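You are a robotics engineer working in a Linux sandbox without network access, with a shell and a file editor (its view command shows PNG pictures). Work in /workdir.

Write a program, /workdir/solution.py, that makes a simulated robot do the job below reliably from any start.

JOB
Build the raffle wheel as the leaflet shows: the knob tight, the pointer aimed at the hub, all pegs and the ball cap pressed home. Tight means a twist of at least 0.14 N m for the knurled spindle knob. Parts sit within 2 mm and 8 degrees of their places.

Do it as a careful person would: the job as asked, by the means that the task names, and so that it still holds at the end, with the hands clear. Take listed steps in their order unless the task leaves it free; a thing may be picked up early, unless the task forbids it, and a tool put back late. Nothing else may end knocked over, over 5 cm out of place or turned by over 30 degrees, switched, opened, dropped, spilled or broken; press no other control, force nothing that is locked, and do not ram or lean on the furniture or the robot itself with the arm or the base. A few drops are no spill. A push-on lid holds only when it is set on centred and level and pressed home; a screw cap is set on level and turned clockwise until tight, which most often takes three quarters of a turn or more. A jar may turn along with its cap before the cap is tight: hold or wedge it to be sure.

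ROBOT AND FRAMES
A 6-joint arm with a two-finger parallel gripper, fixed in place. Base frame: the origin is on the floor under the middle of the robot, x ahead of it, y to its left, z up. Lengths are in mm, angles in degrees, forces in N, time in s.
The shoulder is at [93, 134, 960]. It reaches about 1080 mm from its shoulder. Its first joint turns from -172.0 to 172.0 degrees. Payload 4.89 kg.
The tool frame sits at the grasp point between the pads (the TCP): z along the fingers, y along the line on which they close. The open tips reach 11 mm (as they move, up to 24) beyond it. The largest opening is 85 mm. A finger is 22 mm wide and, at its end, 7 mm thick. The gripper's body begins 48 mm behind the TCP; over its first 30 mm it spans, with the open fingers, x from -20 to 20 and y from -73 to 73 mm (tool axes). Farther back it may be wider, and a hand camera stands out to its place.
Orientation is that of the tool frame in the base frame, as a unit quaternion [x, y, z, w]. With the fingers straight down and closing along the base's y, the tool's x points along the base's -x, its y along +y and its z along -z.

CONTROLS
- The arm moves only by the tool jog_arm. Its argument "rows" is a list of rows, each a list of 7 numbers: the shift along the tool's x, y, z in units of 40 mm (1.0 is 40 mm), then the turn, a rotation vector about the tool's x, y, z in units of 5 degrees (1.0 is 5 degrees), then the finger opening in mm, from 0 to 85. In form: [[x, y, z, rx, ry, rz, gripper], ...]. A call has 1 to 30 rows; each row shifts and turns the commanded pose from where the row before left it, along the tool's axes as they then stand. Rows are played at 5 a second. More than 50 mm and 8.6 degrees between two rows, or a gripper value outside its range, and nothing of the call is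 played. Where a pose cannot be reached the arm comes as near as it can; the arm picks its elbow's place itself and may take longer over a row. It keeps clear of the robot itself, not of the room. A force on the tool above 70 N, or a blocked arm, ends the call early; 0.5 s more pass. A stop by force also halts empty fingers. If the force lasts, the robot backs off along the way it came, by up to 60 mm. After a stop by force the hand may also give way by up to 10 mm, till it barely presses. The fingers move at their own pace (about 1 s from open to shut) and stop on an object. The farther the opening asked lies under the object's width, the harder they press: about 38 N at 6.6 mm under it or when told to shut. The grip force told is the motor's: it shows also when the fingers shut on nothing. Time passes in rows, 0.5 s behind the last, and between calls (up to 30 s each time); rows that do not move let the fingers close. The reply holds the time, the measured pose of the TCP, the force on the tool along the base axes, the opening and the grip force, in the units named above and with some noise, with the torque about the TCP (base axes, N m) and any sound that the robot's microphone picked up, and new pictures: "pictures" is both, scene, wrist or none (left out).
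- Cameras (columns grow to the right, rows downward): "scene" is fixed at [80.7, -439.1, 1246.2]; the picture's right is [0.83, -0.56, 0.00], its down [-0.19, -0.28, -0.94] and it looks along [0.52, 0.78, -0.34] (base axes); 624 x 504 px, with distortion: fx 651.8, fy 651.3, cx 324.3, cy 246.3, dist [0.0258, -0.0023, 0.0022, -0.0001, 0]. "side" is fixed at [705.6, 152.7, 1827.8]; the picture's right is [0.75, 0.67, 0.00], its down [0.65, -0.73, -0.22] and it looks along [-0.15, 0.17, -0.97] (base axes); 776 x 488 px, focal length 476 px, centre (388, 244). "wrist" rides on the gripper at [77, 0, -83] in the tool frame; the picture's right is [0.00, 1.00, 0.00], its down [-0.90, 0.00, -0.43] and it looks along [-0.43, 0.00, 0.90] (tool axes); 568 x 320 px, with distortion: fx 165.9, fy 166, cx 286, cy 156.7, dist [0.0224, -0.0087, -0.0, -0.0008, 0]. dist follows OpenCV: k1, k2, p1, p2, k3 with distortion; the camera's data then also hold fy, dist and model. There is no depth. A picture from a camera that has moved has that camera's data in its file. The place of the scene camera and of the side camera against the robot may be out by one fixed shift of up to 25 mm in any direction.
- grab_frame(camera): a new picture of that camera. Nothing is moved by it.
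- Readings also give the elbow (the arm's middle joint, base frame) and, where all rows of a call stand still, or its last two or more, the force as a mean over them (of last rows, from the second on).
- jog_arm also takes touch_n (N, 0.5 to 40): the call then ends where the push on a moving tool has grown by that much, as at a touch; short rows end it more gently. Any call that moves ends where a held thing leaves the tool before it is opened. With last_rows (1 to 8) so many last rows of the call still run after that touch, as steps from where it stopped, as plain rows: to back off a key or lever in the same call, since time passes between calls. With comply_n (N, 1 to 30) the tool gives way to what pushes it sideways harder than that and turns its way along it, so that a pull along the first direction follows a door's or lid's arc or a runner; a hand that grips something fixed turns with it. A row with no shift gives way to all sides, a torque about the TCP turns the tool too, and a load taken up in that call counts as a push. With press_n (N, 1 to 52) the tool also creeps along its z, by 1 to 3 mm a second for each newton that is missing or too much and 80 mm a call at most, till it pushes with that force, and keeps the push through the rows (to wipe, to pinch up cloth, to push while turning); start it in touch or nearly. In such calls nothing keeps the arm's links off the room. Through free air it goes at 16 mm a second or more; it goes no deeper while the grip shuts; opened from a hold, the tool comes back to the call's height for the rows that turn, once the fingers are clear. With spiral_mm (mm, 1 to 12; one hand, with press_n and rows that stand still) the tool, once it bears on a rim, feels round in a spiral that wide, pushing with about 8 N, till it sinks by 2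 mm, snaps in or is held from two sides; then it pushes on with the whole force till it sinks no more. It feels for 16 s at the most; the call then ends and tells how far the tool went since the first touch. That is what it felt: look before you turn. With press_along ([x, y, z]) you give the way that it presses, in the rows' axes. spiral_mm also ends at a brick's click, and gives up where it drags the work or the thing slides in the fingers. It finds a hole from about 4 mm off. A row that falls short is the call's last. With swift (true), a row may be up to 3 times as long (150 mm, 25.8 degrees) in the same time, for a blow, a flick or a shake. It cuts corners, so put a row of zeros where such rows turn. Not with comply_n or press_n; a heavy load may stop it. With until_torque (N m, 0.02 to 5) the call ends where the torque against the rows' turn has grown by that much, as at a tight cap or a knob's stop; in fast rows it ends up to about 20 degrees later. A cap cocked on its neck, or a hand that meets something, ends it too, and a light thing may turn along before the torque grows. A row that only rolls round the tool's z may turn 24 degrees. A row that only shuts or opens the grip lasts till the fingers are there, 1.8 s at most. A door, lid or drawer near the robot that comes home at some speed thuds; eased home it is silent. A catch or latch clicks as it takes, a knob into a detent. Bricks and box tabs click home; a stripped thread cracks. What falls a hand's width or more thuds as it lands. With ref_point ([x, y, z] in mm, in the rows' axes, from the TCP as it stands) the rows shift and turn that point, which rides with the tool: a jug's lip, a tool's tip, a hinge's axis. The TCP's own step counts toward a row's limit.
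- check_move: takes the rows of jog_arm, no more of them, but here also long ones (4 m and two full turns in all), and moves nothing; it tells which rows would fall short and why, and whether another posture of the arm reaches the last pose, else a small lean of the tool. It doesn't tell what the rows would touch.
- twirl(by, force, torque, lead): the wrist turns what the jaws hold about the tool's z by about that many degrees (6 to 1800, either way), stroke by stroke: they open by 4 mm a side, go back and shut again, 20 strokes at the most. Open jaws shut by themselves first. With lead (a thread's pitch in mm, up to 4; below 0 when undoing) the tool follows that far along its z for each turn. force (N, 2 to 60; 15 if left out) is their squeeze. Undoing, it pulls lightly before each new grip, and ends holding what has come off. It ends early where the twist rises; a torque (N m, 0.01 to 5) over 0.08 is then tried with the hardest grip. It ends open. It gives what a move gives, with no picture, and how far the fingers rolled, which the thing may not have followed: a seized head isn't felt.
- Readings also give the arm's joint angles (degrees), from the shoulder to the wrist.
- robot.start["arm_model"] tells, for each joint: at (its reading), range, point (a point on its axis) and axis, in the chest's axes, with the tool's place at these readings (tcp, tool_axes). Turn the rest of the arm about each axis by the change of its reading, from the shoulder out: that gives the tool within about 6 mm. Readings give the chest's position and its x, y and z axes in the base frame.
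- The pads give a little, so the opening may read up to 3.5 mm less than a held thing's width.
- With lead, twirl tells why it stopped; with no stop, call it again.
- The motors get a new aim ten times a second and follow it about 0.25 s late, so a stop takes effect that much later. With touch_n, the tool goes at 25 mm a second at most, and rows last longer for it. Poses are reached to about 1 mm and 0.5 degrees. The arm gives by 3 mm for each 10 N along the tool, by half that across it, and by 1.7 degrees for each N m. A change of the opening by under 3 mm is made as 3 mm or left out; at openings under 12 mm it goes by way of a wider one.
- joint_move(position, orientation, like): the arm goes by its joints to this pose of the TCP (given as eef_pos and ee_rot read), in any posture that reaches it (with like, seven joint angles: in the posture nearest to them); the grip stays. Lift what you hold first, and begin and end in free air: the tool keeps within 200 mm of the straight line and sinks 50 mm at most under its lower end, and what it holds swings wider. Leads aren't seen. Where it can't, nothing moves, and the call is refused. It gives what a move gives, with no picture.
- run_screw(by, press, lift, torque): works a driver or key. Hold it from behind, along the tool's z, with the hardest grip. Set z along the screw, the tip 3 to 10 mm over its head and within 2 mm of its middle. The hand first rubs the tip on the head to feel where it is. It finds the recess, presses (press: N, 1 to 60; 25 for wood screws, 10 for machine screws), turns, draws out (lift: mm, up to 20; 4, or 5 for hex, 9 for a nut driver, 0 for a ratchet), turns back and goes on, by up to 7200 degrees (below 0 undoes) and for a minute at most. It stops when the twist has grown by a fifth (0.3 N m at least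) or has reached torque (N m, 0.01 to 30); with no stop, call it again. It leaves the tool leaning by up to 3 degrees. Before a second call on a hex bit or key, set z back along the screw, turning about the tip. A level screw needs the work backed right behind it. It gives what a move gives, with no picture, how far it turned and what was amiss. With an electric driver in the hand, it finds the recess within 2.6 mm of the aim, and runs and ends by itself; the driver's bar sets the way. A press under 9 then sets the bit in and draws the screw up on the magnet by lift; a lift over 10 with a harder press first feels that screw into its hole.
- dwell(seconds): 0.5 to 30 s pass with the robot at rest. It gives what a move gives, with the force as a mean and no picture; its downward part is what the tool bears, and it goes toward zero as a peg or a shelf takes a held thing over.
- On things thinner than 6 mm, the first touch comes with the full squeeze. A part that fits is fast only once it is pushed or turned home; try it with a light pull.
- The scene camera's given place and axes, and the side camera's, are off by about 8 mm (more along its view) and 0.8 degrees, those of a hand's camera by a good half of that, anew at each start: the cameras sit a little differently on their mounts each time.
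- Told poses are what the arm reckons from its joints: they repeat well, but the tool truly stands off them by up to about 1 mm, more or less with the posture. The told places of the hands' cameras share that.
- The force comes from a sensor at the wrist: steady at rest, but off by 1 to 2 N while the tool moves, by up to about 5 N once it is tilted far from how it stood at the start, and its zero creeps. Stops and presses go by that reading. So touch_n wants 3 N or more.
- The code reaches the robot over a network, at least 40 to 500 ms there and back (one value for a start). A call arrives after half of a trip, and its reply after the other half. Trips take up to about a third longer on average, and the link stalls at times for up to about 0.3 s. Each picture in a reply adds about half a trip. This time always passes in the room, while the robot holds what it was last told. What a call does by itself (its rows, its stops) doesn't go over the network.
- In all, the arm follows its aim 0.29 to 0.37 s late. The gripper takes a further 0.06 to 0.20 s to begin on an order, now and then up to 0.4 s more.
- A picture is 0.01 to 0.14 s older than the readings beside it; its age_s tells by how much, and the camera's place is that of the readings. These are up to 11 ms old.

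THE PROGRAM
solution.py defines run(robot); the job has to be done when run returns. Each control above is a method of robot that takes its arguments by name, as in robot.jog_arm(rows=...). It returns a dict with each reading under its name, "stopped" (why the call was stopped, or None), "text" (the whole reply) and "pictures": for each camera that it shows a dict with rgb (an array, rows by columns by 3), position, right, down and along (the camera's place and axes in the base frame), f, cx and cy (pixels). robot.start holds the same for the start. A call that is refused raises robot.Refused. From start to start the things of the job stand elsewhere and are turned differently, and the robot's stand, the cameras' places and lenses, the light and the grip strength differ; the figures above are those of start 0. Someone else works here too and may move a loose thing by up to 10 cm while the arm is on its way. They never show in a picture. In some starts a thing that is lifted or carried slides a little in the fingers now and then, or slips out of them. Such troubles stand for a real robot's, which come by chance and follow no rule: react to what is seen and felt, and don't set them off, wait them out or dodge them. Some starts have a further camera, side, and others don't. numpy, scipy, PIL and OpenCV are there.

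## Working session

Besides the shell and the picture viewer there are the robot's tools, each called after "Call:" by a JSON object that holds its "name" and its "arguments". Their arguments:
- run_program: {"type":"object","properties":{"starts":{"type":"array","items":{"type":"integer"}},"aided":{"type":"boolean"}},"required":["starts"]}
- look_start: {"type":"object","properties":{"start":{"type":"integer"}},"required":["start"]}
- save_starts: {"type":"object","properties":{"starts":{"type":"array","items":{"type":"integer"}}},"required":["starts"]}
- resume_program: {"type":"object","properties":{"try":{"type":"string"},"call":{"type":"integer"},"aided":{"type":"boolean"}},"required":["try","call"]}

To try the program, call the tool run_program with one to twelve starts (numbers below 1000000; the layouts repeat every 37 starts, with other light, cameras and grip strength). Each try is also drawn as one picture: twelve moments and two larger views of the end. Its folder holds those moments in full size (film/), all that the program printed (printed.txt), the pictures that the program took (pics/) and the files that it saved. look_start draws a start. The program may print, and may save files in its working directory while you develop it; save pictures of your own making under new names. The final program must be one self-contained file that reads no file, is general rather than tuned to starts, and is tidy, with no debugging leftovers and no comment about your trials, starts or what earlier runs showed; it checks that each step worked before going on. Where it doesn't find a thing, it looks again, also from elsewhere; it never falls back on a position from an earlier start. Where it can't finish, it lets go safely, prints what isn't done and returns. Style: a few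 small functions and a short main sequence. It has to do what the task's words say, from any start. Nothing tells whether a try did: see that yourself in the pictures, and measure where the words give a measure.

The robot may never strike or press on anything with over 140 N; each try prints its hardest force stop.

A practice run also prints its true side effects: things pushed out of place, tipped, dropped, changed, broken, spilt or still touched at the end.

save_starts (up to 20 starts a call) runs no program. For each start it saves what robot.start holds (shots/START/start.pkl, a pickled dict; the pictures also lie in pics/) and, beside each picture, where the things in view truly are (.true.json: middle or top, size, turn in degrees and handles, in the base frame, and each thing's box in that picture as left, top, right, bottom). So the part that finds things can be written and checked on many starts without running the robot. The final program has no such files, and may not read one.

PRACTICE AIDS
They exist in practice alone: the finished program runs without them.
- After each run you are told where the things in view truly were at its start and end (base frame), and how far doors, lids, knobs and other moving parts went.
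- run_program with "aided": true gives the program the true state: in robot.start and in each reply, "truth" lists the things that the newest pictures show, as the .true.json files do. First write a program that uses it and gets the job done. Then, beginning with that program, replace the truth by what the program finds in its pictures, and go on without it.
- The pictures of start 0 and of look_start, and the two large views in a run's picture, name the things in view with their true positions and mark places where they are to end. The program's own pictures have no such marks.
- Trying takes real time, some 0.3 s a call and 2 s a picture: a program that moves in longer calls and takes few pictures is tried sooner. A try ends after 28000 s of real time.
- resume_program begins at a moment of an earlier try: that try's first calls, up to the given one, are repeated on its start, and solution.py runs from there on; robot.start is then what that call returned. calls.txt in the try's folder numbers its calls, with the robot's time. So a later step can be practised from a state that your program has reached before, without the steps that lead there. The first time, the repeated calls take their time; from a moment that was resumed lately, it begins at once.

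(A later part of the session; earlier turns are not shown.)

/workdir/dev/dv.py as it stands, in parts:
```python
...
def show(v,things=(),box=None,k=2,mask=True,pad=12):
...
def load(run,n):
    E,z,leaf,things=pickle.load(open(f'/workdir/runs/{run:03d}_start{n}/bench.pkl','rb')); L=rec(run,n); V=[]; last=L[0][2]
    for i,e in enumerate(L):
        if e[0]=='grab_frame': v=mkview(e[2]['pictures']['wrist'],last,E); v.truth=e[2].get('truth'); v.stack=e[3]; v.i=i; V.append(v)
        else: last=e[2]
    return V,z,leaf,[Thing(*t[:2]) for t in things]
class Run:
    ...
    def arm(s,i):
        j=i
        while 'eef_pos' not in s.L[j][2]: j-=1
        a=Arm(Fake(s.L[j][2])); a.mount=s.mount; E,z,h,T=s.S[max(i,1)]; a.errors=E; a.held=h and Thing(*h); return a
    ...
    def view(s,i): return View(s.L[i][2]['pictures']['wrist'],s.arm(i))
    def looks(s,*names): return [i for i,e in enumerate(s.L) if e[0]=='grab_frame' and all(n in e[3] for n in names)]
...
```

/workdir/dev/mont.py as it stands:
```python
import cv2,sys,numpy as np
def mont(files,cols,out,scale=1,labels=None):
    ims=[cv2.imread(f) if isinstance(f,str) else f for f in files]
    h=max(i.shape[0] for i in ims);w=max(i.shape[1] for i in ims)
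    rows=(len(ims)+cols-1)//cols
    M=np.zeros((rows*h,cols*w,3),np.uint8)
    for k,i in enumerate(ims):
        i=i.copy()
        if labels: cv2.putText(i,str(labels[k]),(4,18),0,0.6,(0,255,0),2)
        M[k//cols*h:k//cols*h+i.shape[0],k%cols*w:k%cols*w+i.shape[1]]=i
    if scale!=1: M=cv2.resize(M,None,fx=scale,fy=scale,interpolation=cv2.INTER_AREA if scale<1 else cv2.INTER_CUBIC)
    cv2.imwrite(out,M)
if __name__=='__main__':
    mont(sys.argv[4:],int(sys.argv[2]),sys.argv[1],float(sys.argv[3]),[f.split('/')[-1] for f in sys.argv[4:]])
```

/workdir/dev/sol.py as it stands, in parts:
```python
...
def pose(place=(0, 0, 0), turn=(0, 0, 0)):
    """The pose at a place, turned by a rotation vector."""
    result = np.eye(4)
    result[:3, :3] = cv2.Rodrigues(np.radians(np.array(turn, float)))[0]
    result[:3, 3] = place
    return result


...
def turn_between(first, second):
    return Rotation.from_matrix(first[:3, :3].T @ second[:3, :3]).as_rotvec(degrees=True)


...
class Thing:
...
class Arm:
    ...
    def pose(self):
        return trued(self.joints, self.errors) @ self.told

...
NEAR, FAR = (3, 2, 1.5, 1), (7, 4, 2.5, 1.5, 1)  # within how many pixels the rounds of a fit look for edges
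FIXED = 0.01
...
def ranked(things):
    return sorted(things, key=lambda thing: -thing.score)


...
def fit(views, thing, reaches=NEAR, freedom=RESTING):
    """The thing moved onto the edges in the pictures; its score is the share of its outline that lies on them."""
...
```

Call:
{"name": "run_program", "arguments": {"starts": [259,260,261,263,266,267,288,289,290,291,294,295], "aided": true}}

```text
start 259: the program ran to its end; ended at 1447 s after 868 calls; force stops 0; side effects: none; picture: runs/031_start259/film.png
truly, at the start (base frame, mm): raffle wheel base middle [429.0, 404.0, 790.0], turned -6.0 degrees; brass thrust collar middle [838.0, 332.0, 755.0], turned 17.0 degrees; number wheel middle [89.0, 437.0, 766.0], turned 177.0 degrees; blue fibre washer middle [960.0, 376.0, 752.0], turned 106.0 degrees; green pillar middle [642.0, 309.0, 765.0], turned -67.0 degrees; brass pointer middle [719.0, 363.0, 755.0], turned -122.0 degrees; knurled spindle knob middle [799.0, 270.0, 760.0], turned 173.0 degrees; wheel peg middle [670.0, 419.0, 756.0], turned 161.0 degrees; wheel peg middle [741.0, 301.0, 756.0], turned 95.0 degrees; wheel peg middle [763.0, 459.0, 772.0], turned 0.0 degrees; wheel peg middle [924.0, 449.0, 756.0], turned -37.0 degrees; wheel peg middle [671.0, 505.0, 772.0], turned 0.0 degrees; wheel peg middle [717.0, 505.0, 772.0], turned 0.0 degrees; wheel peg middle [763.0, 505.0, 772.0], turned 0.0 degrees; wheel peg middle [852.0, 444.0, 756.0], turned -84.0 degrees; wheel peg middle [636.0, 540.0, 756.0], turned -136.0 degrees
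truly, at the end (base frame, mm): raffle wheel base middle [429.0, 404.0, 790.0], turned -6.0 degrees; brass thrust collar middle [405.0, 406.0, 776.0], turned 66.0 degrees; number wheel middle [404.0, 407.0, 797.0], turned 170.0 degrees; blue fibre washer middle [404.0, 407.0, 815.0], turned -146.0 degrees; green pillar middle [553.0, 391.0, 786.0], turned -7.0 degrees; brass pointer middle [542.0, 391.0, 806.0], turned -6.0 degrees; knurled spindle knob middle [404.0, 407.0, 829.0], turned 169.0 degrees; wheel peg middle [315.0, 448.0, 801.0], turned 141.0 degrees; wheel peg middle [307.0, 398.0, 801.0], turned 171.0 degrees; wheel peg middle [445.0, 496.0, 801.0], turned -8.0 degrees; wheel peg middle [502.0, 416.0, 801.0], turned -10.0 degrees; wheel peg middle [348.0, 487.0, 801.0], turned 50.0 degrees; wheel peg middle [484.0, 464.0, 801.0], turned 6.0 degrees; wheel peg middle [324.0, 350.0, 801.0], turned 66.0 degrees; wheel peg middle [493.0, 366.0, 801.0], turned -72.0 degrees; wheel peg middle [395.0, 504.0, 801.0], turned 50.0 degrees
The raffle wheel is built.
cpu 94

start 260: the program ran to its end; ended at 1846 s after 1064 calls; force stops 0; side effects: none; picture: runs/031_start260/film.png
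truly, at the start (base frame, mm): raffle wheel base middle [450.0, 440.0, 790.0], turned 0.0 degrees; brass thrust collar middle [836.0, 312.0, 755.0], turned -158.0 degrees; number wheel middle [54.0, 427.0, 766.0], turned -103.0 degrees; blue fibre washer middle [542.0, 253.0, 752.0], turned 122.0 degrees; green pillar middle [676.0, 369.0, 765.0], turned 86.0 degrees; brass pointer middle [703.0, 305.0, 755.0], turned -81.0 degrees; knurled spindle knob middle [818.0, 391.0, 760.0], turned 61.0 degrees; wheel peg middle [632.0, 428.0, 756.0], turned -87.0 degrees; wheel peg middle [717.0, 459.0, 772.0], turned 0.0 degrees; wheel peg middle [734.0, 403.0, 756.0], turned 142.0 degrees; wheel peg middle [912.0, 395.0, 756.0], turned 21.0 degrees; wheel peg middle [671.0, 505.0, 772.0], turned 0.0 degrees; wheel peg middle [717.0, 505.0, 772.0], turned 0.0 degrees; wheel peg middle [763.0, 505.0, 772.0], turned 0.0 degrees; wheel peg middle [897.0, 477.0, 756.0], turned -46.0 degrees; wheel peg middle [671.0, 551.0, 772.0], turned 0.0 degrees
truly, at the end (base frame, mm): raffle wheel base middle [450.0, 440.0, 790.0], turned 0.0 degrees; brass thrust collar middle [425.0, 440.0, 776.0], turned -111.0 degrees; number wheel middle [425.0, 440.0, 797.0], turned -89.0 degrees; blue fibre washer middle [425.0, 440.0, 815.0], turned 140.0 degrees; green pillar middle [575.0, 440.0, 786.0], turned 90.0 degrees; brass pointer middle [563.0, 440.0, 806.0], turned 0.0 degrees; knurled spindle knob middle [425.0, 440.0, 829.0], turned 29.0 degrees; wheel peg middle [519.0, 467.0, 801.0], turned -13.0 degrees; wheel peg middle [448.0, 535.0, 801.0], turned 31.0 degrees; wheel peg middle [493.0, 511.0, 801.0], turned 150.0 degrees; wheel peg middle [354.0, 508.0, 801.0], turned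 138.0 degrees; wheel peg middle [520.0, 416.0, 801.0], turned -29.0 degrees; wheel peg middle [397.0, 534.0, 801.0], turned 32.0 degrees; wheel peg middle [452.0, 346.0, 801.0], turned 31.0 degrees; wheel peg middle [402.0, 345.0, 801.0], turned -59.0 degrees; wheel peg middle [496.0, 372.0, 801.0], turned 16.0 degrees
Setback: the peg did not go home
The raffle wheel is built.
cpu 186

start 261: the program ran to its end; ended at 1397 s after 912 calls; force stops 0; side effects: none; picture: runs/031_start261/film.png
truly, at the start (base frame, mm): raffle wheel base middle [429.0, 423.0, 790.0], turned -4.0 degrees; brass thrust collar middle [750.0, 239.0, 755.0], turned 33.0 degrees; number wheel middle [37.0, 395.0, 766.0], turned 55.0 degrees; blue fibre washer middle [655.0, 298.0, 752.0], turned -65.0 degrees; green pillar middle [736.0, 312.0, 765.0], turned -105.0 degrees; brass pointer middle [794.0, 310.0, 755.0], turned 26.0 degrees; knurled spindle knob middle [644.0, 381.0, 760.0], turned 30.0 degrees; wheel peg middle [630.0, 440.0, 756.0], turned 46.0 degrees; wheel peg middle [717.0, 459.0, 772.0], turned 0.0 degrees; wheel peg middle [763.0, 459.0, 772.0], turned 0.0 degrees; wheel peg middle [856.0, 370.0, 756.0], turned -81.0 degrees; wheel peg middle [634.0, 533.0, 756.0], turned 86.0 degrees; wheel peg middle [717.0, 505.0, 772.0], turned 0.0 degrees; wheel peg middle [763.0, 505.0, 772.0], turned 0.0 degrees; wheel peg middle [855.0, 455.0, 756.0], turned 96.0 degrees; wheel peg middle [671.0, 551.0, 772.0], turned 0.0 degrees
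truly, at the end (base frame, mm): raffle wheel base middle [429.0, 422.0, 790.0], turned -5.0 degrees; brass thrust collar middle [404.0, 424.0, 776.0], turned 88.0 degrees; number wheel middle [404.0, 424.0, 797.0], turned 29.0 degrees; blue fibre washer middle [404.0, 424.0, 815.0], turned -25.0 degrees; green pillar middle [554.0, 412.0, 786.0], turned -5.0 degrees; brass pointer middle [542.0, 413.0, 806.0], turned -5.0 degrees; knurled spindle knob middle [404.0, 424.0, 829.0], turned 53.0 degrees; wheel peg middle [376.0, 330.0, 801.0], turned -62.0 degrees; wheel peg middle [380.0, 519.0, 801.0], turned 44.0 degrees; wheel peg middle [499.0, 447.0, 801.0], turned 29.0 degrees; wheel peg middle [471.0, 353.0, 801.0], turned -74.0 degrees; wheel peg middle [310.0, 452.0, 801.0], turned 59.0 degrees; wheel peg middle [474.0, 492.0, 801.0], turned 43.0 degrees; wheel peg middle [498.0, 396.0, 801.0], turned 29.0 degrees; wheel peg middle [431.0, 518.0, 801.0], turned 176.0 degrees; wheel peg middle [308.0, 401.0, 801.0], turned 44.0 degrees
The raffle wheel is built.
cpu 104

start 263: the program ran to its end; ended at 1453 s after 878 calls; force stops 0; side effects: none; picture: runs/031_start263/film.png
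truly, at the start (base frame, mm): raffle wheel base middle [343.0, 361.0, 790.0], turned -177.0 degrees; brass thrust collar middle [778.0, 259.0, 755.0], turned -90.0 degrees; number wheel middle [10.0, 425.0, 766.0], turned -6.0 degrees; blue fibre washer middle [733.0, 343.0, 752.0], turned -72.0 degrees; green pillar middle [561.0, 269.0, 765.0], turned -45.0 degrees; brass pointer middle [642.0, 309.0, 755.0], turned 167.0 degrees; knurled spindle knob middle [700.0, 251.0, 760.0], turned 43.0 degrees; wheel peg middle [574.0, 426.0, 756.0], turned 71.0 degrees; wheel peg middle [547.0, 317.0, 756.0], turned -21.0 degrees; wheel peg middle [594.0, 374.0, 756.0], turned 124.0 degrees; wheel peg middle [801.0, 402.0, 756.0], turned 80.0 degrees; wheel peg middle [621.0, 505.0, 772.0], turned 0.0 degrees; wheel peg middle [667.0, 505.0, 772.0], turned 0.0 degrees; wheel peg middle [713.0, 505.0, 772.0], turned 0.0 degrees; wheel peg middle [863.0, 514.0, 756.0], turned -155.0 degrees; wheel peg middle [548.0, 493.0, 756.0], turned 127.0 degrees
truly, at the end (base frame, mm): raffle wheel base middle [343.0, 361.0, 790.0], turned -177.0 degrees; brass thrust collar middle [369.0, 362.0, 776.0], turned -74.0 degrees; number wheel middle [369.0, 362.0, 797.0], turned -32.0 degrees; blue fibre washer middle [369.0, 362.0, 815.0], turned -40.0 degrees; green pillar middle [219.0, 354.0, 786.0], turned 3.0 degrees; brass pointer middle [230.0, 354.0, 806.0], turned -177.0 degrees; knurled spindle knob middle [368.0, 362.0, 829.0], turned 44.0 degrees; wheel peg middle [436.0, 291.0, 801.0], turned -77.0 degrees; wheel peg middle [340.0, 268.0, 801.0], turned -76.0 degrees; wheel peg middle [464.0, 385.0, 802.0], turned 103.0 degrees; wheel peg middle [302.0, 434.0,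 801.0], turned 115.0 degrees; wheel peg middle [346.0, 458.0, 801.0], turned 28.0 degrees; wheel peg middle [462.0, 334.0, 801.0], turned 42.0 degrees; wheel peg middle [391.0, 267.0, 802.0], turned -47.0 degrees; wheel peg middle [440.0, 429.0, 801.0], turned 43.0 degrees; wheel peg middle [397.0, 456.0, 801.0], turned 169.0 degrees
The raffle wheel is built.
cpu 90

start 266: the program ran to its end; ended at 1320 s after 789 calls; force stops 0; side effects: none; picture: runs/031_start266/film.png
truly, at the start (base frame, mm): raffle wheel base middle [400.0, 440.0, 790.0], turned 0.0 degrees; brass thrust collar middle [686.0, 352.0, 755.0], turned 76.0 degrees; number wheel middle [97.0, 398.0, 766.0], turned 9.0 degrees; blue fibre washer middle [433.0, 240.0, 752.0], turned -167.0 degrees; green pillar middle [830.0, 426.0, 765.0], turned -180.0 degrees; brass pointer middle [616.0, 354.0, 755.0], turned 25.0 degrees; knurled spindle knob middle [629.0, 276.0, 760.0], turned 66.0 degrees; wheel peg middle [587.0, 454.0, 756.0], turned 93.0 degrees; wheel peg middle [667.0, 459.0, 772.0], turned 0.0 degrees; wheel peg middle [613.0, 412.0, 756.0], turned -178.0 degrees; wheel peg middle [777.0, 391.0, 756.0], turned -112.0 degrees; wheel peg middle [621.0, 505.0, 772.0], turned 0.0 degrees; wheel peg middle [667.0, 505.0, 772.0], turned 0.0 degrees; wheel peg middle [713.0, 505.0, 772.0], turned 0.0 degrees; wheel peg middle [834.0, 480.0, 756.0], turned -15.0 degrees; wheel peg middle [589.0, 544.0, 756.0], turned -51.0 degrees
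truly, at the end (base frame, mm): raffle wheel base middle [400.0, 440.0, 790.0], turned 0.0 degrees; brass thrust collar middle [375.0, 440.0, 776.0], turned 112.0 degrees; number wheel middle [375.0, 441.0, 797.0], turned 0.0 degrees; blue fibre washer middle [375.0, 441.0, 815.0], turned -168.0 degrees; green pillar middle [525.0, 440.0, 786.0], turned -180.0 degrees; brass pointer middle [513.0, 440.0, 806.0], turned 0.0 degrees; knurled spindle knob middle [375.0, 440.0, 829.0], turned 123.0 degrees; wheel peg middle [281.0, 466.0, 801.0], turned 152.0 degrees; wheel peg middle [349.0, 535.0, 801.0], turned 16.0 degrees; wheel peg middle [281.0, 415.0, 801.0], turned 175.0 degrees; wheel peg middle [445.0, 372.0, 801.0], turned -29.0 degrees; wheel peg middle [400.0, 536.0, 801.0], turned 0.0 degrees; wheel peg middle [470.0, 416.0, 801.0], turned 0.0 degrees; wheel peg middle [306.0, 510.0, 801.0], turned 1.0 degrees; wheel peg middle [306.0, 371.0, 801.0], turned -41.0 degrees; wheel peg middle [350.0, 346.0, 801.0], turned -75.0 degrees
Setback: there was no room to grip the peg
The raffle wheel is built.
cpu 202

start 267: the program ran to its end; ended at 2627 s after 1398 calls; force stops 0; side effects: none; picture: runs/031_start267/film.png
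truly, at the start (base frame, mm): raffle wheel base middle [388.0, 371.0, 790.0], turned 98.0 degrees; brass thrust collar middle [802.0, 397.0, 755.0], turned 153.0 degrees; number wheel middle [82.0, 386.0, 766.0], turned -95.0 degrees; blue fibre washer middle [611.0, 399.0, 752.0], turned -96.0 degrees; green pillar middle [821.0, 474.0, 765.0], turned 155.0 degrees; brass pointer middle [714.0, 347.0, 755.0], turned -19.0 degrees; knurled spindle knob middle [708.0, 258.0, 760.0], turned -132.0 degrees; wheel peg middle [571.0, 469.0, 756.0], turned -105.0 degrees; wheel peg middle [651.0, 367.0, 756.0], turned 85.0 degrees; wheel peg middle [713.0, 459.0, 772.0], turned 0.0 degrees; wheel peg middle [759.0, 459.0, 772.0], turned 0.0 degrees; wheel peg middle [621.0, 505.0, 772.0], turned 0.0 degrees; wheel peg middle [667.0, 505.0, 772.0], turned 0.0 degrees; wheel peg middle [713.0, 505.0, 772.0], turned 0.0 degrees; wheel peg middle [759.0, 505.0, 772.0], turned 0.0 degrees; wheel peg middle [591.0, 552.0, 756.0], turned 157.0 degrees
truly, at the end (base frame, mm): raffle wheel base middle [388.0, 370.0, 790.0], turned 98.0 degrees; brass thrust collar middle [392.0, 345.0, 776.0], turned -141.0 degrees; number wheel middle [392.0, 345.0, 797.0], turned -141.0 degrees; blue fibre washer middle [392.0, 345.0, 815.0], turned -61.0 degrees; green pillar middle [370.0, 494.0, 786.0], turned 98.0 degrees; brass pointer middle [371.0, 482.0, 806.0], turned 98.0 degrees; knurled spindle knob middle [391.0, 345.0, 829.0], turned -108.0 degrees; wheel peg middle [482.0, 385.0, 801.0], turned -33.0 degrees; wheel peg middle [471.0, 287.0, 801.0], turned 84.0 degrees; wheel peg middle [431.0, 256.0, 801.0], turned -23.0 degrees; wheel peg middle [403.0, 443.0, 801.0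], turned -36.0 degrees; wheel peg middle [489.0, 335.0, 801.0], turned -37.0 degrees; wheel peg middle [353.0, 435.0, 801.0], turned -7.0 degrees; wheel peg middle [381.0, 248.0, 801.0], turned 53.0 degrees; wheel peg middle [313.0, 404.0, 801.0], turned -21.0 degrees; wheel peg middle [295.0, 356.0, 801.0], turned 114.0 degrees
Setback: the peg did not go home
Setback: the peg did not go home
Setback: the peg did not go home
Setback: there was no room to grip the peg
The raffle wheel is built.
cpu 279

start 288: the program ran to its end; ended at 1990 s after 1150 calls; force stops 0; side effects: none; picture: runs/031_start288/film.png
truly, at the start (base frame, mm): raffle wheel base middle [500.0, 431.0, 790.0], turned -2.0 degrees; brass thrust collar middle [886.0, 309.0, 755.0], turned 172.0 degrees; number wheel middle [148.0, 364.0, 766.0], turned -77.0 degrees; blue fibre washer middle [948.0, 513.0, 752.0], turned -140.0 degrees; green pillar middle [694.0, 264.0, 765.0], turned 160.0 degrees; brass pointer middle [810.0, 363.0, 755.0], turned 16.0 degrees; knurled spindle knob middle [745.0, 279.0, 760.0], turned 92.0 degrees; wheel peg middle [733.0, 350.0, 756.0], turned -180.0 degrees; wheel peg middle [767.0, 459.0, 772.0], turned 0.0 degrees; wheel peg middle [750.0, 398.0, 756.0], turned -45.0 degrees; wheel peg middle [886.0, 367.0, 756.0], turned 163.0 degrees; wheel peg middle [721.0, 505.0, 772.0], turned 0.0 degrees; wheel peg middle [767.0, 505.0, 772.0], turned 0.0 degrees; wheel peg middle [813.0, 505.0, 772.0], turned 0.0 degrees; wheel peg middle [931.0, 497.0, 757.0], turned -77.0 degrees; wheel peg middle [684.0, 537.0, 756.0], turned -88.0 degrees
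truly, at the end (base frame, mm): raffle wheel base middle [500.0, 431.0, 790.0], turned -2.0 degrees; brass thrust collar middle [475.0, 432.0, 776.0], turned -147.0 degrees; number wheel middle [475.0, 432.0, 797.0], turned -96.0 degrees; blue fibre washer middle [475.0, 432.0, 815.0], turned 14.0 degrees; green pillar middle [625.0, 426.0, 786.0], turned 178.0 degrees; brass pointer middle [614.0, 426.0, 806.0], turned -2.0 degrees; knurled spindle knob middle [475.0, 432.0, 829.0], turned 92.0 degrees; wheel peg middle [384.0, 467.0, 801.0], turned 173.0 degrees; wheel peg middle [552.0, 493.0, 801.0], turned 24.0 degrees; wheel peg middle [440.0, 340.0, 801.0], turned -68.0 degrees; wheel peg middle [490.0, 335.0, 801.0], turned -37.0 degrees; wheel peg middle [414.0, 508.0, 801.0], turned 40.0 degrees; wheel peg middle [572.0, 447.0, 801.0], turned 9.0 degrees; wheel peg middle [511.0, 523.0, 802.0], turned 54.0 degrees; wheel peg middle [399.0, 370.0, 801.0], turned 70.0 degrees; wheel peg middle [567.0, 397.0, 800.0], turned -50.0 degrees
Setback: no peg was found
Setback: the peg did not go home
The raffle wheel is built.
cpu 142

start 289: the program ran to its end; ended at 1375 s after 775 calls; force stops 0; side effects: none; picture: runs/031_start289/film.png
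truly, at the start (base frame, mm): raffle wheel base middle [350.0, 540.0, 790.0], turned 0.0 degrees; brass thrust collar middle [829.0, 395.0, 755.0], turned -120.0 degrees; number wheel middle [-22.0, 547.0, 766.0], turned -90.0 degrees; blue fibre washer middle [558.0, 471.0, 752.0], turned -42.0 degrees; green pillar middle [563.0, 377.0, 765.0], turned -143.0 degrees; brass pointer middle [692.0, 481.0, 755.0], turned 98.0 degrees; knurled spindle knob middle [745.0, 489.0, 760.0], turned 2.0 degrees; wheel peg middle [571.0, 559.0, 772.0], turned 0.0 degrees; wheel peg middle [617.0, 559.0, 772.0], turned 0.0 degrees; wheel peg middle [663.0, 559.0, 772.0], turned 0.0 degrees; wheel peg middle [618.0, 436.0, 756.0], turned 75.0 degrees; wheel peg middle [532.0, 591.0, 756.0], turned 14.0 degrees; wheel peg middle [617.0, 605.0, 772.0], turned 0.0 degrees; wheel peg middle [663.0, 605.0, 772.0], turned 0.0 degrees; wheel peg middle [709.0, 605.0, 772.0], turned 0.0 degrees; wheel peg middle [534.0, 623.0, 756.0], turned 124.0 degrees
truly, at the end (base frame, mm): raffle wheel base middle [350.0, 541.0, 790.0], turned 0.0 degrees; brass thrust collar middle [326.0, 541.0, 776.0], turned -71.0 degrees; number wheel middle [325.0, 541.0, 797.0], turned -91.0 degrees; blue fibre washer middle [325.0, 541.0, 815.0], turned -14.0 degrees; green pillar middle [475.0, 540.0, 786.0], turned -90.0 degrees; brass pointer middle [464.0, 540.0, 806.0], turned 0.0 degrees; knurled spindle knob middle [325.0, 541.0, 829.0], turned 19.0 degrees; wheel peg middle [396.0, 609.0, 801.0], turned 14.0 degrees; wheel peg middle [420.0, 565.0, 801.0], turned 0.0 degrees; wheel peg middle [352.0, 635.0, 801.0], turned 29.0 degrees; wheel peg middle [255.0, 473.0, 801.0], turned 136.0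 degrees; wheel peg middle [299.0, 447.0, 801.0], turned -78.0 degrees; wheel peg middle [420.0, 514.0, 802.0], turned 14.0 degrees; wheel peg middle [230.0, 517.0, 801.0], turned 45.0 degrees; wheel peg middle [394.0, 471.0, 801.0], turned 44.0 degrees; wheel peg middle [349.0, 446.0, 800.0], turned -18.0 degrees
Setback: there was no room to grip the peg
Setback: there was no room to grip the peg
The raffle wheel is built.
cpu 232

start 290: the program ran to its end; ended at 1889 s after 1213 calls; force stops 0; side effects: none; picture: runs/031_start290/film.png
truly, at the start (base frame, mm): raffle wheel base middle [339.0, 337.0, 790.0], turned 178.0 degrees; brass thrust collar middle [576.0, 254.0, 755.0], turned 45.0 degrees; number wheel middle [-73.0, 373.0, 766.0], turned 103.0 degrees; blue fibre washer middle [754.0, 283.0, 752.0], turned -6.0 degrees; green pillar middle [545.0, 331.0, 765.0], turned 72.0 degrees; brass pointer middle [675.0, 391.0, 755.0], turned 166.0 degrees; knurled spindle knob middle [656.0, 283.0, 760.0], turned 5.0 degrees; wheel peg middle [466.0, 521.0, 756.0], turned -99.0 degrees; wheel peg middle [617.0, 459.0, 772.0], turned 0.0 degrees; wheel peg middle [663.0, 459.0, 772.0], turned 0.0 degrees; wheel peg middle [709.0, 459.0, 772.0], turned 0.0 degrees; wheel peg middle [571.0, 505.0, 772.0], turned 0.0 degrees; wheel peg middle [617.0, 505.0, 772.0], turned 0.0 degrees; wheel peg middle [663.0, 505.0, 772.0], turned 0.0 degrees; wheel peg middle [764.0, 411.0, 756.0], turned 20.0 degrees; wheel peg middle [571.0, 551.0, 772.0], turned 0.0 degrees
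truly, at the end (base frame, mm): raffle wheel base middle [338.0, 336.0, 790.0], turned 177.0 degrees; brass thrust collar middle [363.0, 335.0, 776.0], turned 27.0 degrees; number wheel middle [363.0, 335.0, 797.0], turned -3.0 degrees; blue fibre washer middle [363.0, 335.0, 815.0], turned 57.0 degrees; green pillar middle [213.0, 342.0, 786.0], turned 88.0 degrees; brass pointer middle [224.0, 342.0, 806.0], turned 178.0 degrees; knurled spindle knob middle [363.0, 335.0, 829.0], turned -77.0 degrees; wheel peg middle [343.0, 431.0, 801.0], turned -18.0 degrees; wheel peg middle [436.0, 401.0, 801.0], turned 12.0 degrees; wheel peg middle [428.0, 262.0, 801.0], turned 26.0 degrees; wheel peg middle [297.0, 408.0, 801.0], turned 72.0 degrees; wheel peg middle [289.0, 270.0, 801.0], turned 26.0 degrees; wheel peg middle [382.0, 239.0, 801.0], turned 35.0 degrees; wheel peg middle [393.0, 428.0, 801.0], turned 27.0 degrees; wheel peg middle [269.0, 366.0, 801.0], turned 148.0 degrees; wheel peg middle [458.0, 355.0, 801.0], turned 27.0 degrees
Setback: the washer is not where it was
Setback: stopped in row 4: the held thing left the tool; the commanded pose is now the measured one
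Setback: the peg is not in the fingers
The raffle wheel is built.
cpu 240

start 291: the program ran to its end; ended at 1371 s after 840 calls; force stops 0; side effects: none; picture: runs/031_start291/film.png
truly, at the start (base frame, mm): raffle wheel base middle [700.0, -134.0, 790.0], turned -135.0 degrees; brass thrust collar middle [531.0, -19.0, 755.0], turned -54.0 degrees; number wheel middle [927.0, 151.0, 766.0], turned -148.0 degrees; blue fibre washer middle [462.0, -80.0, 752.0], turned -138.0 degrees; green pillar middle [446.0, -526.0, 765.0], turned -138.0 degrees; brass pointer middle [486.0, -225.0, 755.0], turned 84.0 degrees; knurled spindle knob middle [356.0, -285.0, 760.0], turned 110.0 degrees; wheel peg middle [565.0, -274.0, 756.0], turned 51.0 degrees; wheel peg middle [525.0, -337.0, 772.0], turned -135.0 degrees; wheel peg middle [385.0, -324.0, 756.0], turned 70.0 degrees; wheel peg middle [380.0, -392.0, 756.0], turned 157.0 degrees; wheel peg middle [593.0, -292.0, 756.0], turned 105.0 degrees; wheel peg middle [557.0, -369.0, 772.0], turned -135.0 degrees; wheel peg middle [525.0, -402.0, 772.0], turned -135.0 degrees; wheel peg middle [492.0, -434.0, 772.0], turned -135.0 degrees; wheel peg middle [622.0, -369.0, 772.0], turned -135.0 degrees
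truly, at the end (base frame, mm): raffle wheel base middle [700.0, -134.0, 790.0], turned -135.0 degrees; brass thrust collar middle [718.0, -117.0, 776.0], turned -20.0 degrees; number wheel middle [717.0, -117.0, 797.0], turned 164.0 degrees; blue fibre washer middle [717.0, -117.0, 815.0], turned -172.0 degrees; green pillar middle [612.0, -222.0, 786.0], turned -136.0 degrees; brass pointer middle [620.0, -215.0, 806.0], turned -134.0 degrees; knurled spindle knob middle [718.0, -117.0, 829.0], turned 153.0 degrees; wheel peg middle [619.0, -115.0, 801.0], turned 180.0 degrees; wheel peg middle [768.0, -33.0, 801.0], turned -122.0 degrees; wheel peg middle [670.0, -31.0, 801.0], turned 118.0 degrees; wheel peg middle [801.0, -167.0, 801.0], turned -121.0 degrees; wheel peg middle [632.0, -164.0, 801.0], turned -123.0 degrees; wheel peg middle [719.0, -19.0, 801.0], turned -77.0 degrees; wheel peg middle [815.0, -119.0, 801.0], turned -106.0 degrees; wheel peg middle [803.0, -69.0, 801.0], turned -76.0 degrees; wheel peg middle [716.0, -215.0, 801.0], turned -106.0 degrees
The raffle wheel is built.
cpu 124

start 294: the program ran to its end; ended at 540 s after 304 calls; force stops 0; side effects: none; picture: runs/031_start294/film.png
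truly, at the start (base frame, mm): raffle wheel base middle [500.0, 440.0, 790.0], turned 0.0 degrees; brass thrust collar middle [939.0, 285.0, 755.0], turned 16.0 degrees; number wheel middle [114.0, 378.0, 766.0], turned 105.0 degrees; blue fibre washer middle [484.0, 257.0, 752.0], turned -71.0 degrees; green pillar middle [620.0, 253.0, 765.0], turned 141.0 degrees; brass pointer middle [848.0, 355.0, 755.0], turned 37.0 degrees; knurled spindle knob middle [797.0, 257.0, 760.0], turned -72.0 degrees; wheel peg middle [721.0, 459.0, 772.0], turned 0.0 degrees; wheel peg middle [784.0, 388.0, 756.0], turned -66.0 degrees; wheel peg middle [848.0, 414.0, 756.0], turned -93.0 degrees; wheel peg middle [962.0, 489.0, 756.0], turned 12.0 degrees; wheel peg middle [691.0, 533.0, 756.0], turned 91.0 degrees; wheel peg middle [767.0, 505.0, 772.0], turned 0.0 degrees; wheel peg middle [813.0, 505.0, 772.0], turned 0.0 degrees; wheel peg middle [977.0, 413.0, 756.0], turned 40.0 degrees; wheel peg middle [721.0, 551.0, 772.0], turned 0.0 degrees
truly, at the end (base frame, mm): raffle wheel base middle [500.0, 440.0, 790.0], turned 0.0 degrees; brass thrust collar middle [939.0, 285.0, 755.0], turned 16.0 degrees; number wheel middle [114.0, 378.0, 766.0], turned 105.0 degrees; blue fibre washer middle [484.0, 257.0, 752.0], turned -71.0 degrees; green pillar middle [620.0, 253.0, 765.0], turned 141.0 degrees; brass pointer middle [848.0, 355.0, 755.0], turned 37.0 degrees; knurled spindle knob middle [797.0, 257.0, 760.0], turned -72.0 degrees; wheel peg middle [721.0, 459.0, 772.0], turned 0.0 degrees; wheel peg middle [784.0, 388.0, 756.0], turned -66.0 degrees; wheel peg middle [848.0, 414.0, 756.0], turned -93.0 degrees; wheel peg middle [962.0, 489.0, 756.0], turned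 12.0 degrees; wheel peg middle [691.0, 533.0, 756.0], turned 91.0 degrees; wheel peg middle [767.0, 505.0, 772.0], turned 0.0 degrees; wheel peg middle [813.0, 505.0, 772.0], turned 0.0 degrees; wheel peg middle [977.0, 413.0, 756.0], turned 40.0 degrees; wheel peg middle [721.0, 551.0, 772.0], turned 0.0 degrees
Setback: the pictures of the wheel do not agree
Setback: the pictures of the wheel do not agree
Setback: the pictures of the wheel do not agree
Setback: the base was not found
Setback: the pictures of the wheel do not agree
Setback: the pictures of the wheel do not agree
Setback: the pictures of the wheel do not agree
Setback: the pictures of the wheel do not agree
Not done: collar, wheel, washer, knob, peg, peg, peg, peg, peg, peg, peg, peg, peg, peg, peg, peg, pillar, pointer, cap
cpu 95

start 295: the program ran to its end; ended at 1219 s after 808 calls; force stops 0; side effects: none; picture: runs/031_start295/film.png
truly, at the start (base frame, mm): raffle wheel base middle [358.0, 389.0, 790.0], turned -164.0 degrees; brass thrust collar middle [690.0, 272.0, 755.0], turned 68.0 degrees; number wheel middle [14.0, 426.0, 766.0], turned -172.0 degrees; blue fibre washer middle [715.0, 393.0, 752.0], turned -26.0 degrees; green pillar middle [878.0, 385.0, 765.0], turned -49.0 degrees; brass pointer middle [635.0, 358.0, 755.0], turned -28.0 degrees; knurled spindle knob middle [750.0, 255.0, 760.0], turned 87.0 degrees; wheel peg middle [626.0, 458.0, 772.0], turned 0.0 degrees; wheel peg middle [672.0, 457.0, 772.0], turned 0.0 degrees; wheel peg middle [718.0, 457.0, 772.0], turned 0.0 degrees; wheel peg middle [706.0, 331.0, 756.0], turned 155.0 degrees; wheel peg middle [577.0, 509.0, 756.0], turned 98.0 degrees; wheel peg middle [672.0,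 503.0, 772.0], turned 0.0 degrees; wheel peg middle [718.0, 503.0, 772.0], turned 0.0 degrees; wheel peg middle [873.0, 500.0, 756.0], turned -11.0 degrees; wheel peg middle [627.0, 550.0, 772.0], turned 0.0 degrees
truly, at the end (base frame, mm): raffle wheel base middle [358.0, 389.0, 790.0], turned -164.0 degrees; brass thrust collar middle [382.0, 396.0, 776.0], turned 67.0 degrees; number wheel middle [382.0, 397.0, 797.0], turned 135.0 degrees; blue fibre washer middle [382.0, 397.0, 815.0], turned -5.0 degrees; green pillar middle [238.0, 354.0, 786.0], turned -164.0 degrees; brass pointer middle [249.0, 357.0, 806.0], turned -164.0 degrees; knurled spindle knob middle [382.0, 396.0, 829.0], turned 55.0 degrees; wheel peg middle [285.0, 397.0, 801.0], turned 30.0 degrees; wheel peg middle [333.0, 312.0, 801.0], turned 44.0 degrees; wheel peg middle [480.0, 396.0, 801.0], turned 45.0 degrees; wheel peg middle [334.0, 482.0, 801.0], turned 131.0 degrees; wheel peg middle [298.0, 446.0, 800.0], turned 105.0 degrees; wheel peg middle [383.0, 495.0, 801.0], turned 0.0 degrees; wheel peg middle [432.0, 481.0, 801.0], turned 30.0 degrees; wheel peg middle [467.0, 347.0, 801.0], turned -61.0 degrees; wheel peg middle [467.0, 445.0, 801.0], turned 0.0 degrees
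The raffle wheel is built.
cpu 72
```

```bash
cd /workdir; cut -c1-190 runs/031_start294/dbg.txt | grep -v "base \[\]"; echo; for d in runs/0{21,23,24,30,31}_start*; do grep -h " cal " $d/dbg.txt | tail -1 | python -c "
import sys,numpy as np
for l in sys.stdin: print(round(np.mean(eval(l[l.rindex('['):])),2),end=' ')"; done
```

```text
[2 4] base [0.53]
[18 22] fingers 0.48 [ 6.86 -3.85  6.93]
[18 22] base [0.33 0.33]
[18 22] wheel [0.44]
[34 54] wheel [0.16 0.57]
[34 54] cal [-3.5   2.81  0.13  0.4   0.82 -0.46  0.6   0.73  0.85  0.17] 741.86 [0.16, 0.08, 0.1, 0.21, 0.11, 0.59, 0.18, 0.56]
[34 54] SETBACK the pictures of the wheel do not agree
[38 66] base [0.46]
[54 85] fingers 0.48 [ 6.85 -3.86  6.94]
[54 85] base [0.21 0.23]
[54 85] wheel [0.43 0.11]
[70 116] wheel [0.58 0.58]
[70 116] cal [-4.52  5.11 -3.03  0.75  1.2  -0.55 -0.55  1.51  0.8   0.21] 747.57 [0.08, 0.22, 0.14, 0.16, 0.12, 0.59, 0.14, 0.56]
[70 116] SETBACK the pictures of the wheel do not agree
[74 129] base [0.59]
[90 148] fingers 0.47 [ 6.86 -3.59  6.39]
[90 148] base [0.32 0.3 ]
[90 148] wheel [0.37]
[106 178] wheel [0.57 0.57]
[106 178] cal [-2.78  3.78 -1.12  0.71  0.63 -0.32  0.56  1.27  1.91  0.02] 738.85 [0.15, 0.13, 0.16, 0.12, 0.14, 0.58, 0.08, 0.54]
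[106 178] SETBACK the pictures of the wheel do not agree
[115 199] base [0.24]
[127 236] SETBACK the base was not found
[135 253] base [0.28]
[139 263] base [0.53]
[155 282] fingers 0.49 [ 6.86 -3.63  6.45]
[155 282] base [0.24 0.23]
[155 282] wheel [0.43 0.1 ]
[171 308] wheel [0.16 0.56]
[171 308] cal [-4.7  -2.92 12.91  0.06  1.23 -0.03 -1.84 -2.22 -4.63  0.59] 768.28 [0.16, 0.1, 0.18, 0.09, 0.38, 0.41, 0.94, 0.62]
[171 308] SETBACK the pictures of the wheel do not agree
[179 327] base [0.65]
[195 345] fingers 0.46 [ 6.87 -3.37  5.94]
[195 345] base [0.26 0.25]
[195 345] wheel [0.38]
[211 376] wheel [0.58 0.58]
[211 376] cal [-3.49  4.27  0.45  0.85  0.91 -0.14  0.68  1.02  1.6   0.17] 739.43 [0.16, 0.1, 0.21, 0.13, 0.12, 0.58, 0.12, 0.56]
[211 376] SETBACK the pictures of the wheel do not agree
[224 406] base [0.52]
[240 423] fingers 0.48 [ 6.85 -3.67  6.57]
[240 423] base [0.31 0.32]
[240 423] wheel [0.46]
[256 455] wheel [0.58 0.58]
[256 455] cal [-3.54  2.54  0.01  0.35  0.83 -0.4   0.75  0.63  0.84  0.2 ] 740.99 [0.17, 0.07, 0.12, 0.21, 0.12, 0.58, 0.18, 0.55]
[256 455] SETBACK the pictures of the wheel do not agree
[269 484] base [0.45]
[285 503] fingers 0.47 [ 6.85 -3.8   6.83]
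[285 503] base [0.22 0.24]
[285 503] wheel [0.45 0.11]
[301 534] wheel [0.58 0.57]
[301 534] cal [-4.54  3.04 -3.55  0.35  1.15 -0.49  0.25  1.15  0.82  0.19] 744.73 [0.08, 0.21, 0.14, 0.16, 0.12, 0.59, 0.07, 0.56]
[301 534] SETBACK the pictures of the wheel do not agree

0.93 0.88 0.89 0.91 0.88 0.94 0.84 0.88 0.89 0.72 0.83 0.93 0.84 0.91 0.86 0.94 0.93 0.85 0.94 0.87 0.94 0.94 0.9 0.87 0.85 0.91 0.94 0.9 0.92 0.86 0.92 0.82 0.9 0.77 0.77 0.8 0.95 0.88 0.81 0.88 0.94 0.91 0.88 0.94 0.85 0.81 0.74 0.92 0.93 0.93 0.79 0.8 0.88 0.86 0.93 0.93 0.94 0.91 0.24 0.83 
```

```bash
cd /workdir && grep -h "fingers 0" runs/0{18,21,23,24,30,31}_start*/dbg.txt | awk '{print $4}' | sort -n | uniq -c | tr -s ' \n' ' '; cat > /tmp/t.py <<'EOF'
import sys; sys.path.insert(0,'/workdir/dev')
from dv import *
ims=[]
for run,n in ((31,294),(31,295)):
    R=Run(run,n); idx=R.looks('sweep')[:8]; V=[R.view(i) for i in idx]; arm=R.arm(idx[0])
    blend=copy(V[0]); blend.rgb,blend.clear,blend.pose=np.mean([v.rgb for v in V],0),np.ones_like(blend.clear),arm.mount
    F=ranked(fit([blend],Thing('fingers',pose(s)),FAR,(20,20,20,FIXED,FIXED,FIXED)) for s in product((-10,-5,0,5,10),repeat=3))
    print([(round(float(f.score),2),f.pose[:3,3].round(1)) for f in F[:40:8]])
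    g=fit([blend],F[0],FAR,(20,20,20,1,1,1)); print(g.score,g.pose[:3,3],turn_between(np.eye(4),g.pose))
    ims+=[show(blend,F[:1],box=[130,130,440,320],k=2.6),show(V[3],[],box=[130,130,440,320],k=2.6,mask=False)]
mont(ims,2,'/tmp/a.png',1)
EOF
python /tmp/t.py
```

```text
 1 0.31 1 0.46 2 0.47 3 0.48 1 0.49 1 0.63 1 0.64 1 0.67 1 0.68 1 0.72 3 0.73 2 0.74 7 0.75 6 0.76 3 0.77 11 0.78 3 0.79 10 0.8 6 0.81 7 0.82 4 0.83 4 0.84 1 0.86 [(0.68, array([ -0.5,  -6.8, -13.5])), (0.35, array([-0.5, -6.9, -1.2])), (0.28, array([  2.2,  -5. , -11.5])), (0.27, array([ -1.4,  -2.3, -11.7])), (0.24, array([ 13.8,   9.2, -11.7]))]
0.696580154322191 [ -0.6   -6.67 -13.36] [ 0.37 -0.4   0.48]
[(0.67, array([-1.7, -3.2,  7. ])), (0.64, array([-1.6, -3.1,  6.6])), (0.45, array([-6.1, -0.9, 12.4])), (0.31, array([ 5.8,  0.5, -1.5])), (0.28, array([10.2, 10.7, -3.7]))]
0.7538191749298736 [-1.81 -3.22  7.42] [ 0.87 -0.45  0.15]
```

View /tmp/a.png

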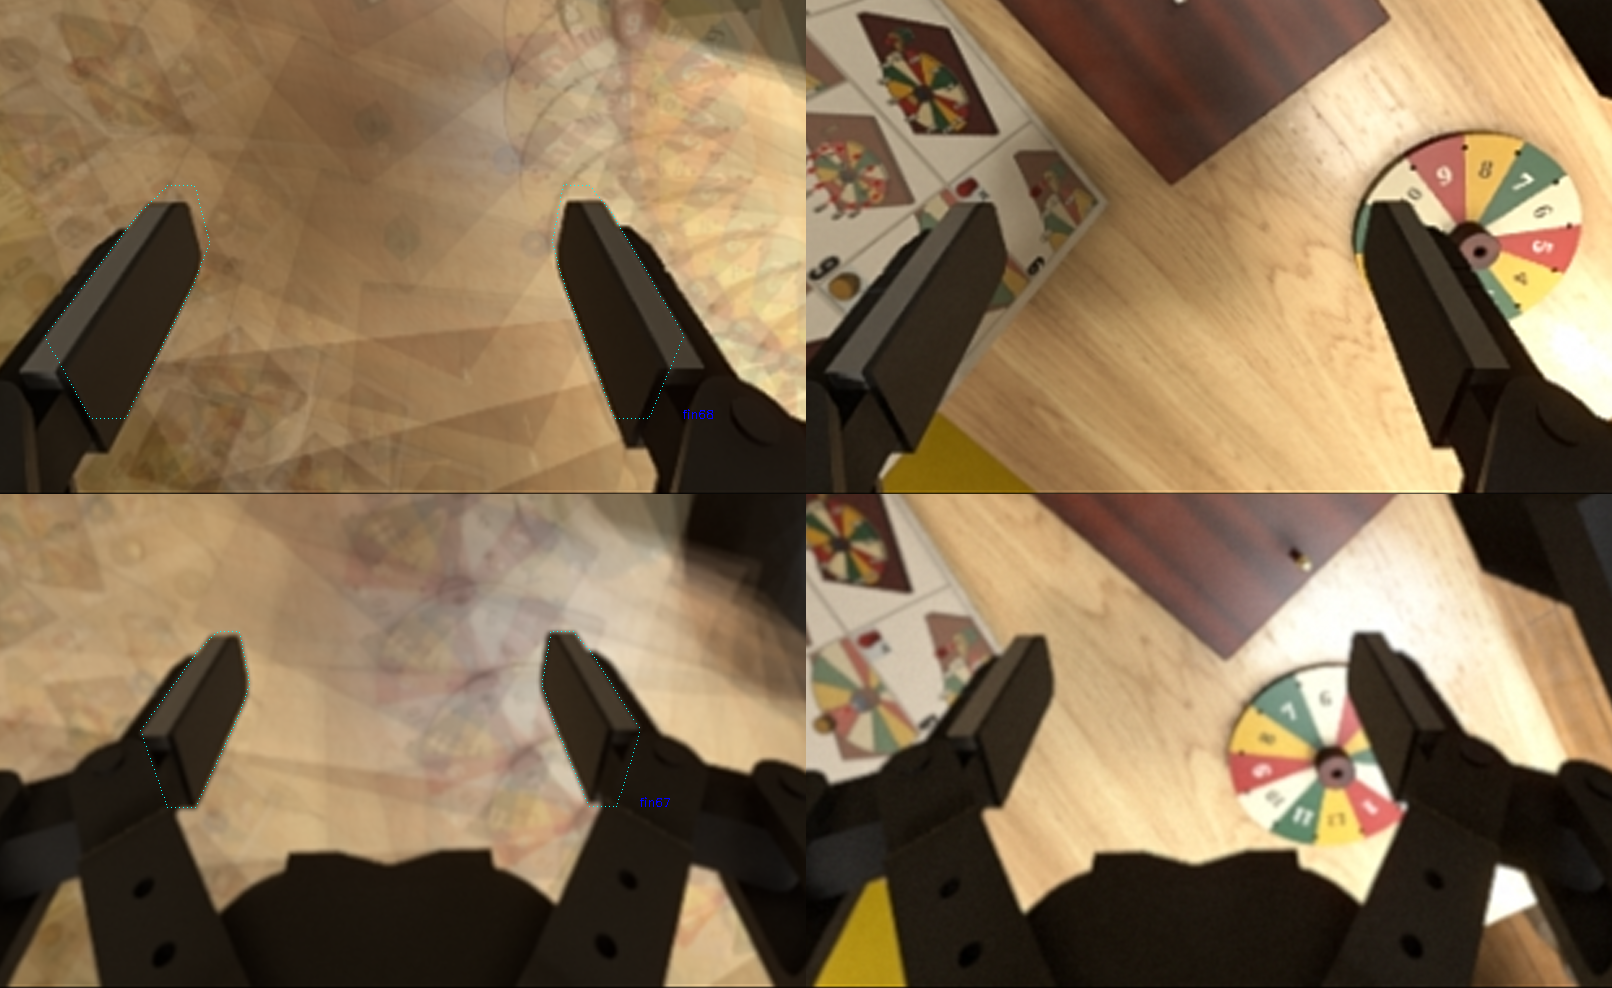

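```bash
cd /workdir && for d in runs/0{18,20,21,23,24,30,31}_start*; do grep "fingers 0\| cal " $d/dbg.txt | head -2 | cut -d' ' -f3- | tr -s ' ' | cut -c1-62 | tr '\n' ' ' | sed "s|^|$(basename $d | sed 's/_start/:/') |"; echo; done | awk '$3<0.73'
```

```text
018:118 fingers 0.72 [ 2.58 -1.06 1.89] cal [ 2.43 0.4 0.29 0.31 0.43 0.44 -0.02 0.15 0.2 0. ] 750.06  
018:119 fingers 0.63 [0.63 2.92 9.46] cal [ 0.28 1.03 14.89 0.11 0.19 -0.18 -0.08 0.01 -0.03 0.04] 7 
020:119 fingers 0.64 [0.63 2.93 9.46] cal [-0.06 0.88 14.75 0.04 0.25 -0.12 -0.02 0.01 -0.04 0.03] 7 
023:212 fingers 0.68 [ -1.18 -2.29 -16.03] cal [ -1.58 -1.23 -16.6 0.3 0.3 0.22 -0.3 0.06 -0.07 -0.01] 75 
030:119 fingers 0.64 [0.63 2.92 9.44] cal [ 0.07 0.95 14.87 0.1 0.24 -0.17 -0.04 0.03 0.03 0.04] 750 
030:253 fingers 0.31 [-3.63 -1.04 0.69] cal [ -2.15 6.01 -19. -0.2 -0.01 0.16 -0.05 -0.09 -0.17 0.02]  
031:294 fingers 0.48 [ 6.86 -3.85 6.93] cal [-3.5 2.81 0.13 0.4 0.82 -0.46 0.6 0.73 0.85 0.17] 741.86  
031:295 fingers 0.67 [ 3.15 1.44 -7.03] cal [ 2.34 2.58 -7.96 0.22 0.68 0.31 -0.09 0.02 0.01 -0.02] 75 
```

```bash
cd /workdir && cat > dev/fing.py <<'EOF'
import sys,time; sys.path.insert(0,'/workdir/dev')
from dv import *
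import dv
def rec(run,n):
    f=open(f'/workdir/runs/{run:03d}_start{n}/rec.pkl','rb'); out=[pickle.load(f) for _ in range(80)]
    for e in out:
        for p in e[2]['pictures'].values(): p['rgb']=cv2.imdecode(p['rgb'],1)
    return out
dv.rec=rec
if __name__=='__main__':
  for a in sys.argv[1:]:
    run,n=map(int,a.split(':')); R=Run(run,n); idx=R.looks('sweep')[:8]; V=[R.view(i) for i in idx]; arm=R.arm(idx[0]); t0=time.time()
    blend=copy(V[0]); blend.rgb,blend.clear,blend.pose=np.mean([v.rgb for v in V],0),np.ones_like(blend.clear),arm.mount
    F=ranked(fit([blend],Thing('fingers',pose(arm.mount[:3,:3]@s)),FAR,(20,20,20,FIXED,FIXED,FIXED)) for s in product(range(-10,11,5),range(-10,11,5),range(-24,25,8)))
    print(a,'final',R.S[max(R.S)][0][:3].round(1),' '.join(f'{f.score:.2f}{(-f.pose[:3,3]@arm.mount[:3,:3]).round(1)}' for f in F[:13:4]),round(time.time()-t0),flush=True)
EOF
(python dev/fing.py 31:294 31:295 30:253 30:119 23:212 31:259 31:260 31:261 > /tmp/o1 2>&1 & python dev/fing.py 31:263 31:266 31:267 31:288 31:289 30:258 21:201 24:230 > /tmp/o2 2>&1; wait); cat /tmp/o1 /tmp/o2;  grep -h " cal " runs/0{18,20,21,23,24,30,31}_start*/dbg.txt | python -c "
import sys,re,numpy as np
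X=np.array([re.search(r'cal \[([^\]]*)',l)[1].split()[:6] for l in sys.stdin if np.mean(eval(l[l.rindex('['):]))>.65],float); print(X.std(0).round(2),X.min(0),X.max(0))"
```

```text
31:294 final [0. 0. 0.] 0.71[ 6.8 -8.4 16.7] 0.60[ 6.9 -5.5 10.3] 0.39[  9.3 -10.3  10. ] 0.35[ 6.9 -1.   0.9] 2
31:295 final [ 2.3  2.6 -8. ] 0.67[ 3.1  1.5 -7.1] 0.59[ 3.1  2.4 -9. ] 0.47[  3.2   5.2 -14.7] 0.45[  3.7  -1.8 -18.9] 2
30:253 final [ -2.2   6.  -19. ] 0.74[ -2.4   6.  -19.3] 0.65[ -2.4   6.8 -20.8] 0.49[ -4.9   4.6 -26.5] 0.37[ 3.2  9.9 -3.4] 2
30:119 final [ 0.1  0.9 14.9] 0.71[ 0.6  0.3 15. ] 0.50[ 0.7 -3.3  6.5] 0.45[0.7 5.3 4.5] 0.40[-3.6 -0.6 13.9] 2
23:212 final [ -1.6  -1.2 -16.6] 0.77[ -1.1  -1.9 -17. ] 0.75[ -1.1  -1.7 -17.3] 0.52[  1.2  -3.8 -23.5] 0.52[ -1.2   2.  -25.1] 2
31:259 final [ 5.7 -0.3  6.2] 0.80[ 4.5 -0.5  5.8] 0.64[4.5 2.2 0.2] 0.49[ 5.  -4.2 -4. ] 0.47[ 12.8 -10.  -15.9] 2
31:260 final [ 0.5  5.  -5.1] 0.82[ 1.1  5.2 -5.5] 0.81[ 1.1  5.2 -5.5] 0.54[ 1.1  7.2 -9.6] 0.46[  1.2   2.  -16.5] 2
31:261 final [ 0.8 -2.2 -8.8] 0.77[ 0.7 -2.  -8.2] 0.77[ 0.7 -2.  -8.1] 0.50[  0.7   1.7 -15.8] 0.49[  0.7   1.7 -15.9] 2
31:263 final [ 1.  -1.9  5.3] 0.78[ 1.2 -2.4  6.2] 0.55[ 1.3  0.8 -0.3] 0.49[ 3.7 -4.4  0.2] 0.40[  9.9 -10.8 -16.6] 1
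31:266 final [-4.6  2.2  0.8] 0.76[-5.1  1.7  0.8] 0.55[-5.1  4.2 -4.4] 0.46[-2.7  0.1 -5.2] 0.44[-5.6 -1.9 -9.8] 2
31:267 final [ 0.2  4.1 -1.1] 0.79[ 0.3  4.3 -0.9] 0.77[ 0.3  4.3 -0.8] 0.48[-2.1  2.6 -7.1] 0.46[  0.3   0.8 -11.5] 2
31:288 final [ 0.3  3.9 -5.8] 0.84[-1.   4.4 -6.3] 0.82[-0.9  4.4 -6.2] 0.57[-1.   6.2 -9.8] 0.48[ -3.7   3.3 -12. ] 2
31:289 final [-2.3 -2.8 -2. ] 0.82[-4.4 -3.2 -2.3] 0.67[-4.4 -3.8 -1.1] 0.53[-4.5  0.1 -9.2] 0.44[ -4.8  -7.2 -13. ] 2
30:258 final [2.4 1.6 5.6] 0.78[1.6 1.6 6.1] 0.54[ 1.6  4.7 -0.4] 0.48[-0.7 -0.5  0.2] 0.43[ 1.8 -2.5 -3.9] 2
21:201 final [-2.2 -1.5  3.6] 0.78[-2.6 -1.4  3.9] 0.75[-2.8 -1.5  4.4] 0.43[ 0.1 -3.6 -0.6] 0.39[  5.8  -9.9 -20.8] 2
24:230 final [-4.4  5.4 -5.9] 0.75[-5.   5.6 -6.4] 0.74[-5.   5.6 -6.4] 0.52[ -2.8   3.7 -12.8] 0.48[ -5.5   2.  -17.6] 2
[2.5  2.65 6.36 0.25 0.28 0.32] [ -5.37  -6.23 -19.    -0.52  -0.65  -0.64] [ 6.94  6.24 14.89  0.51  0.68  0.74]
```

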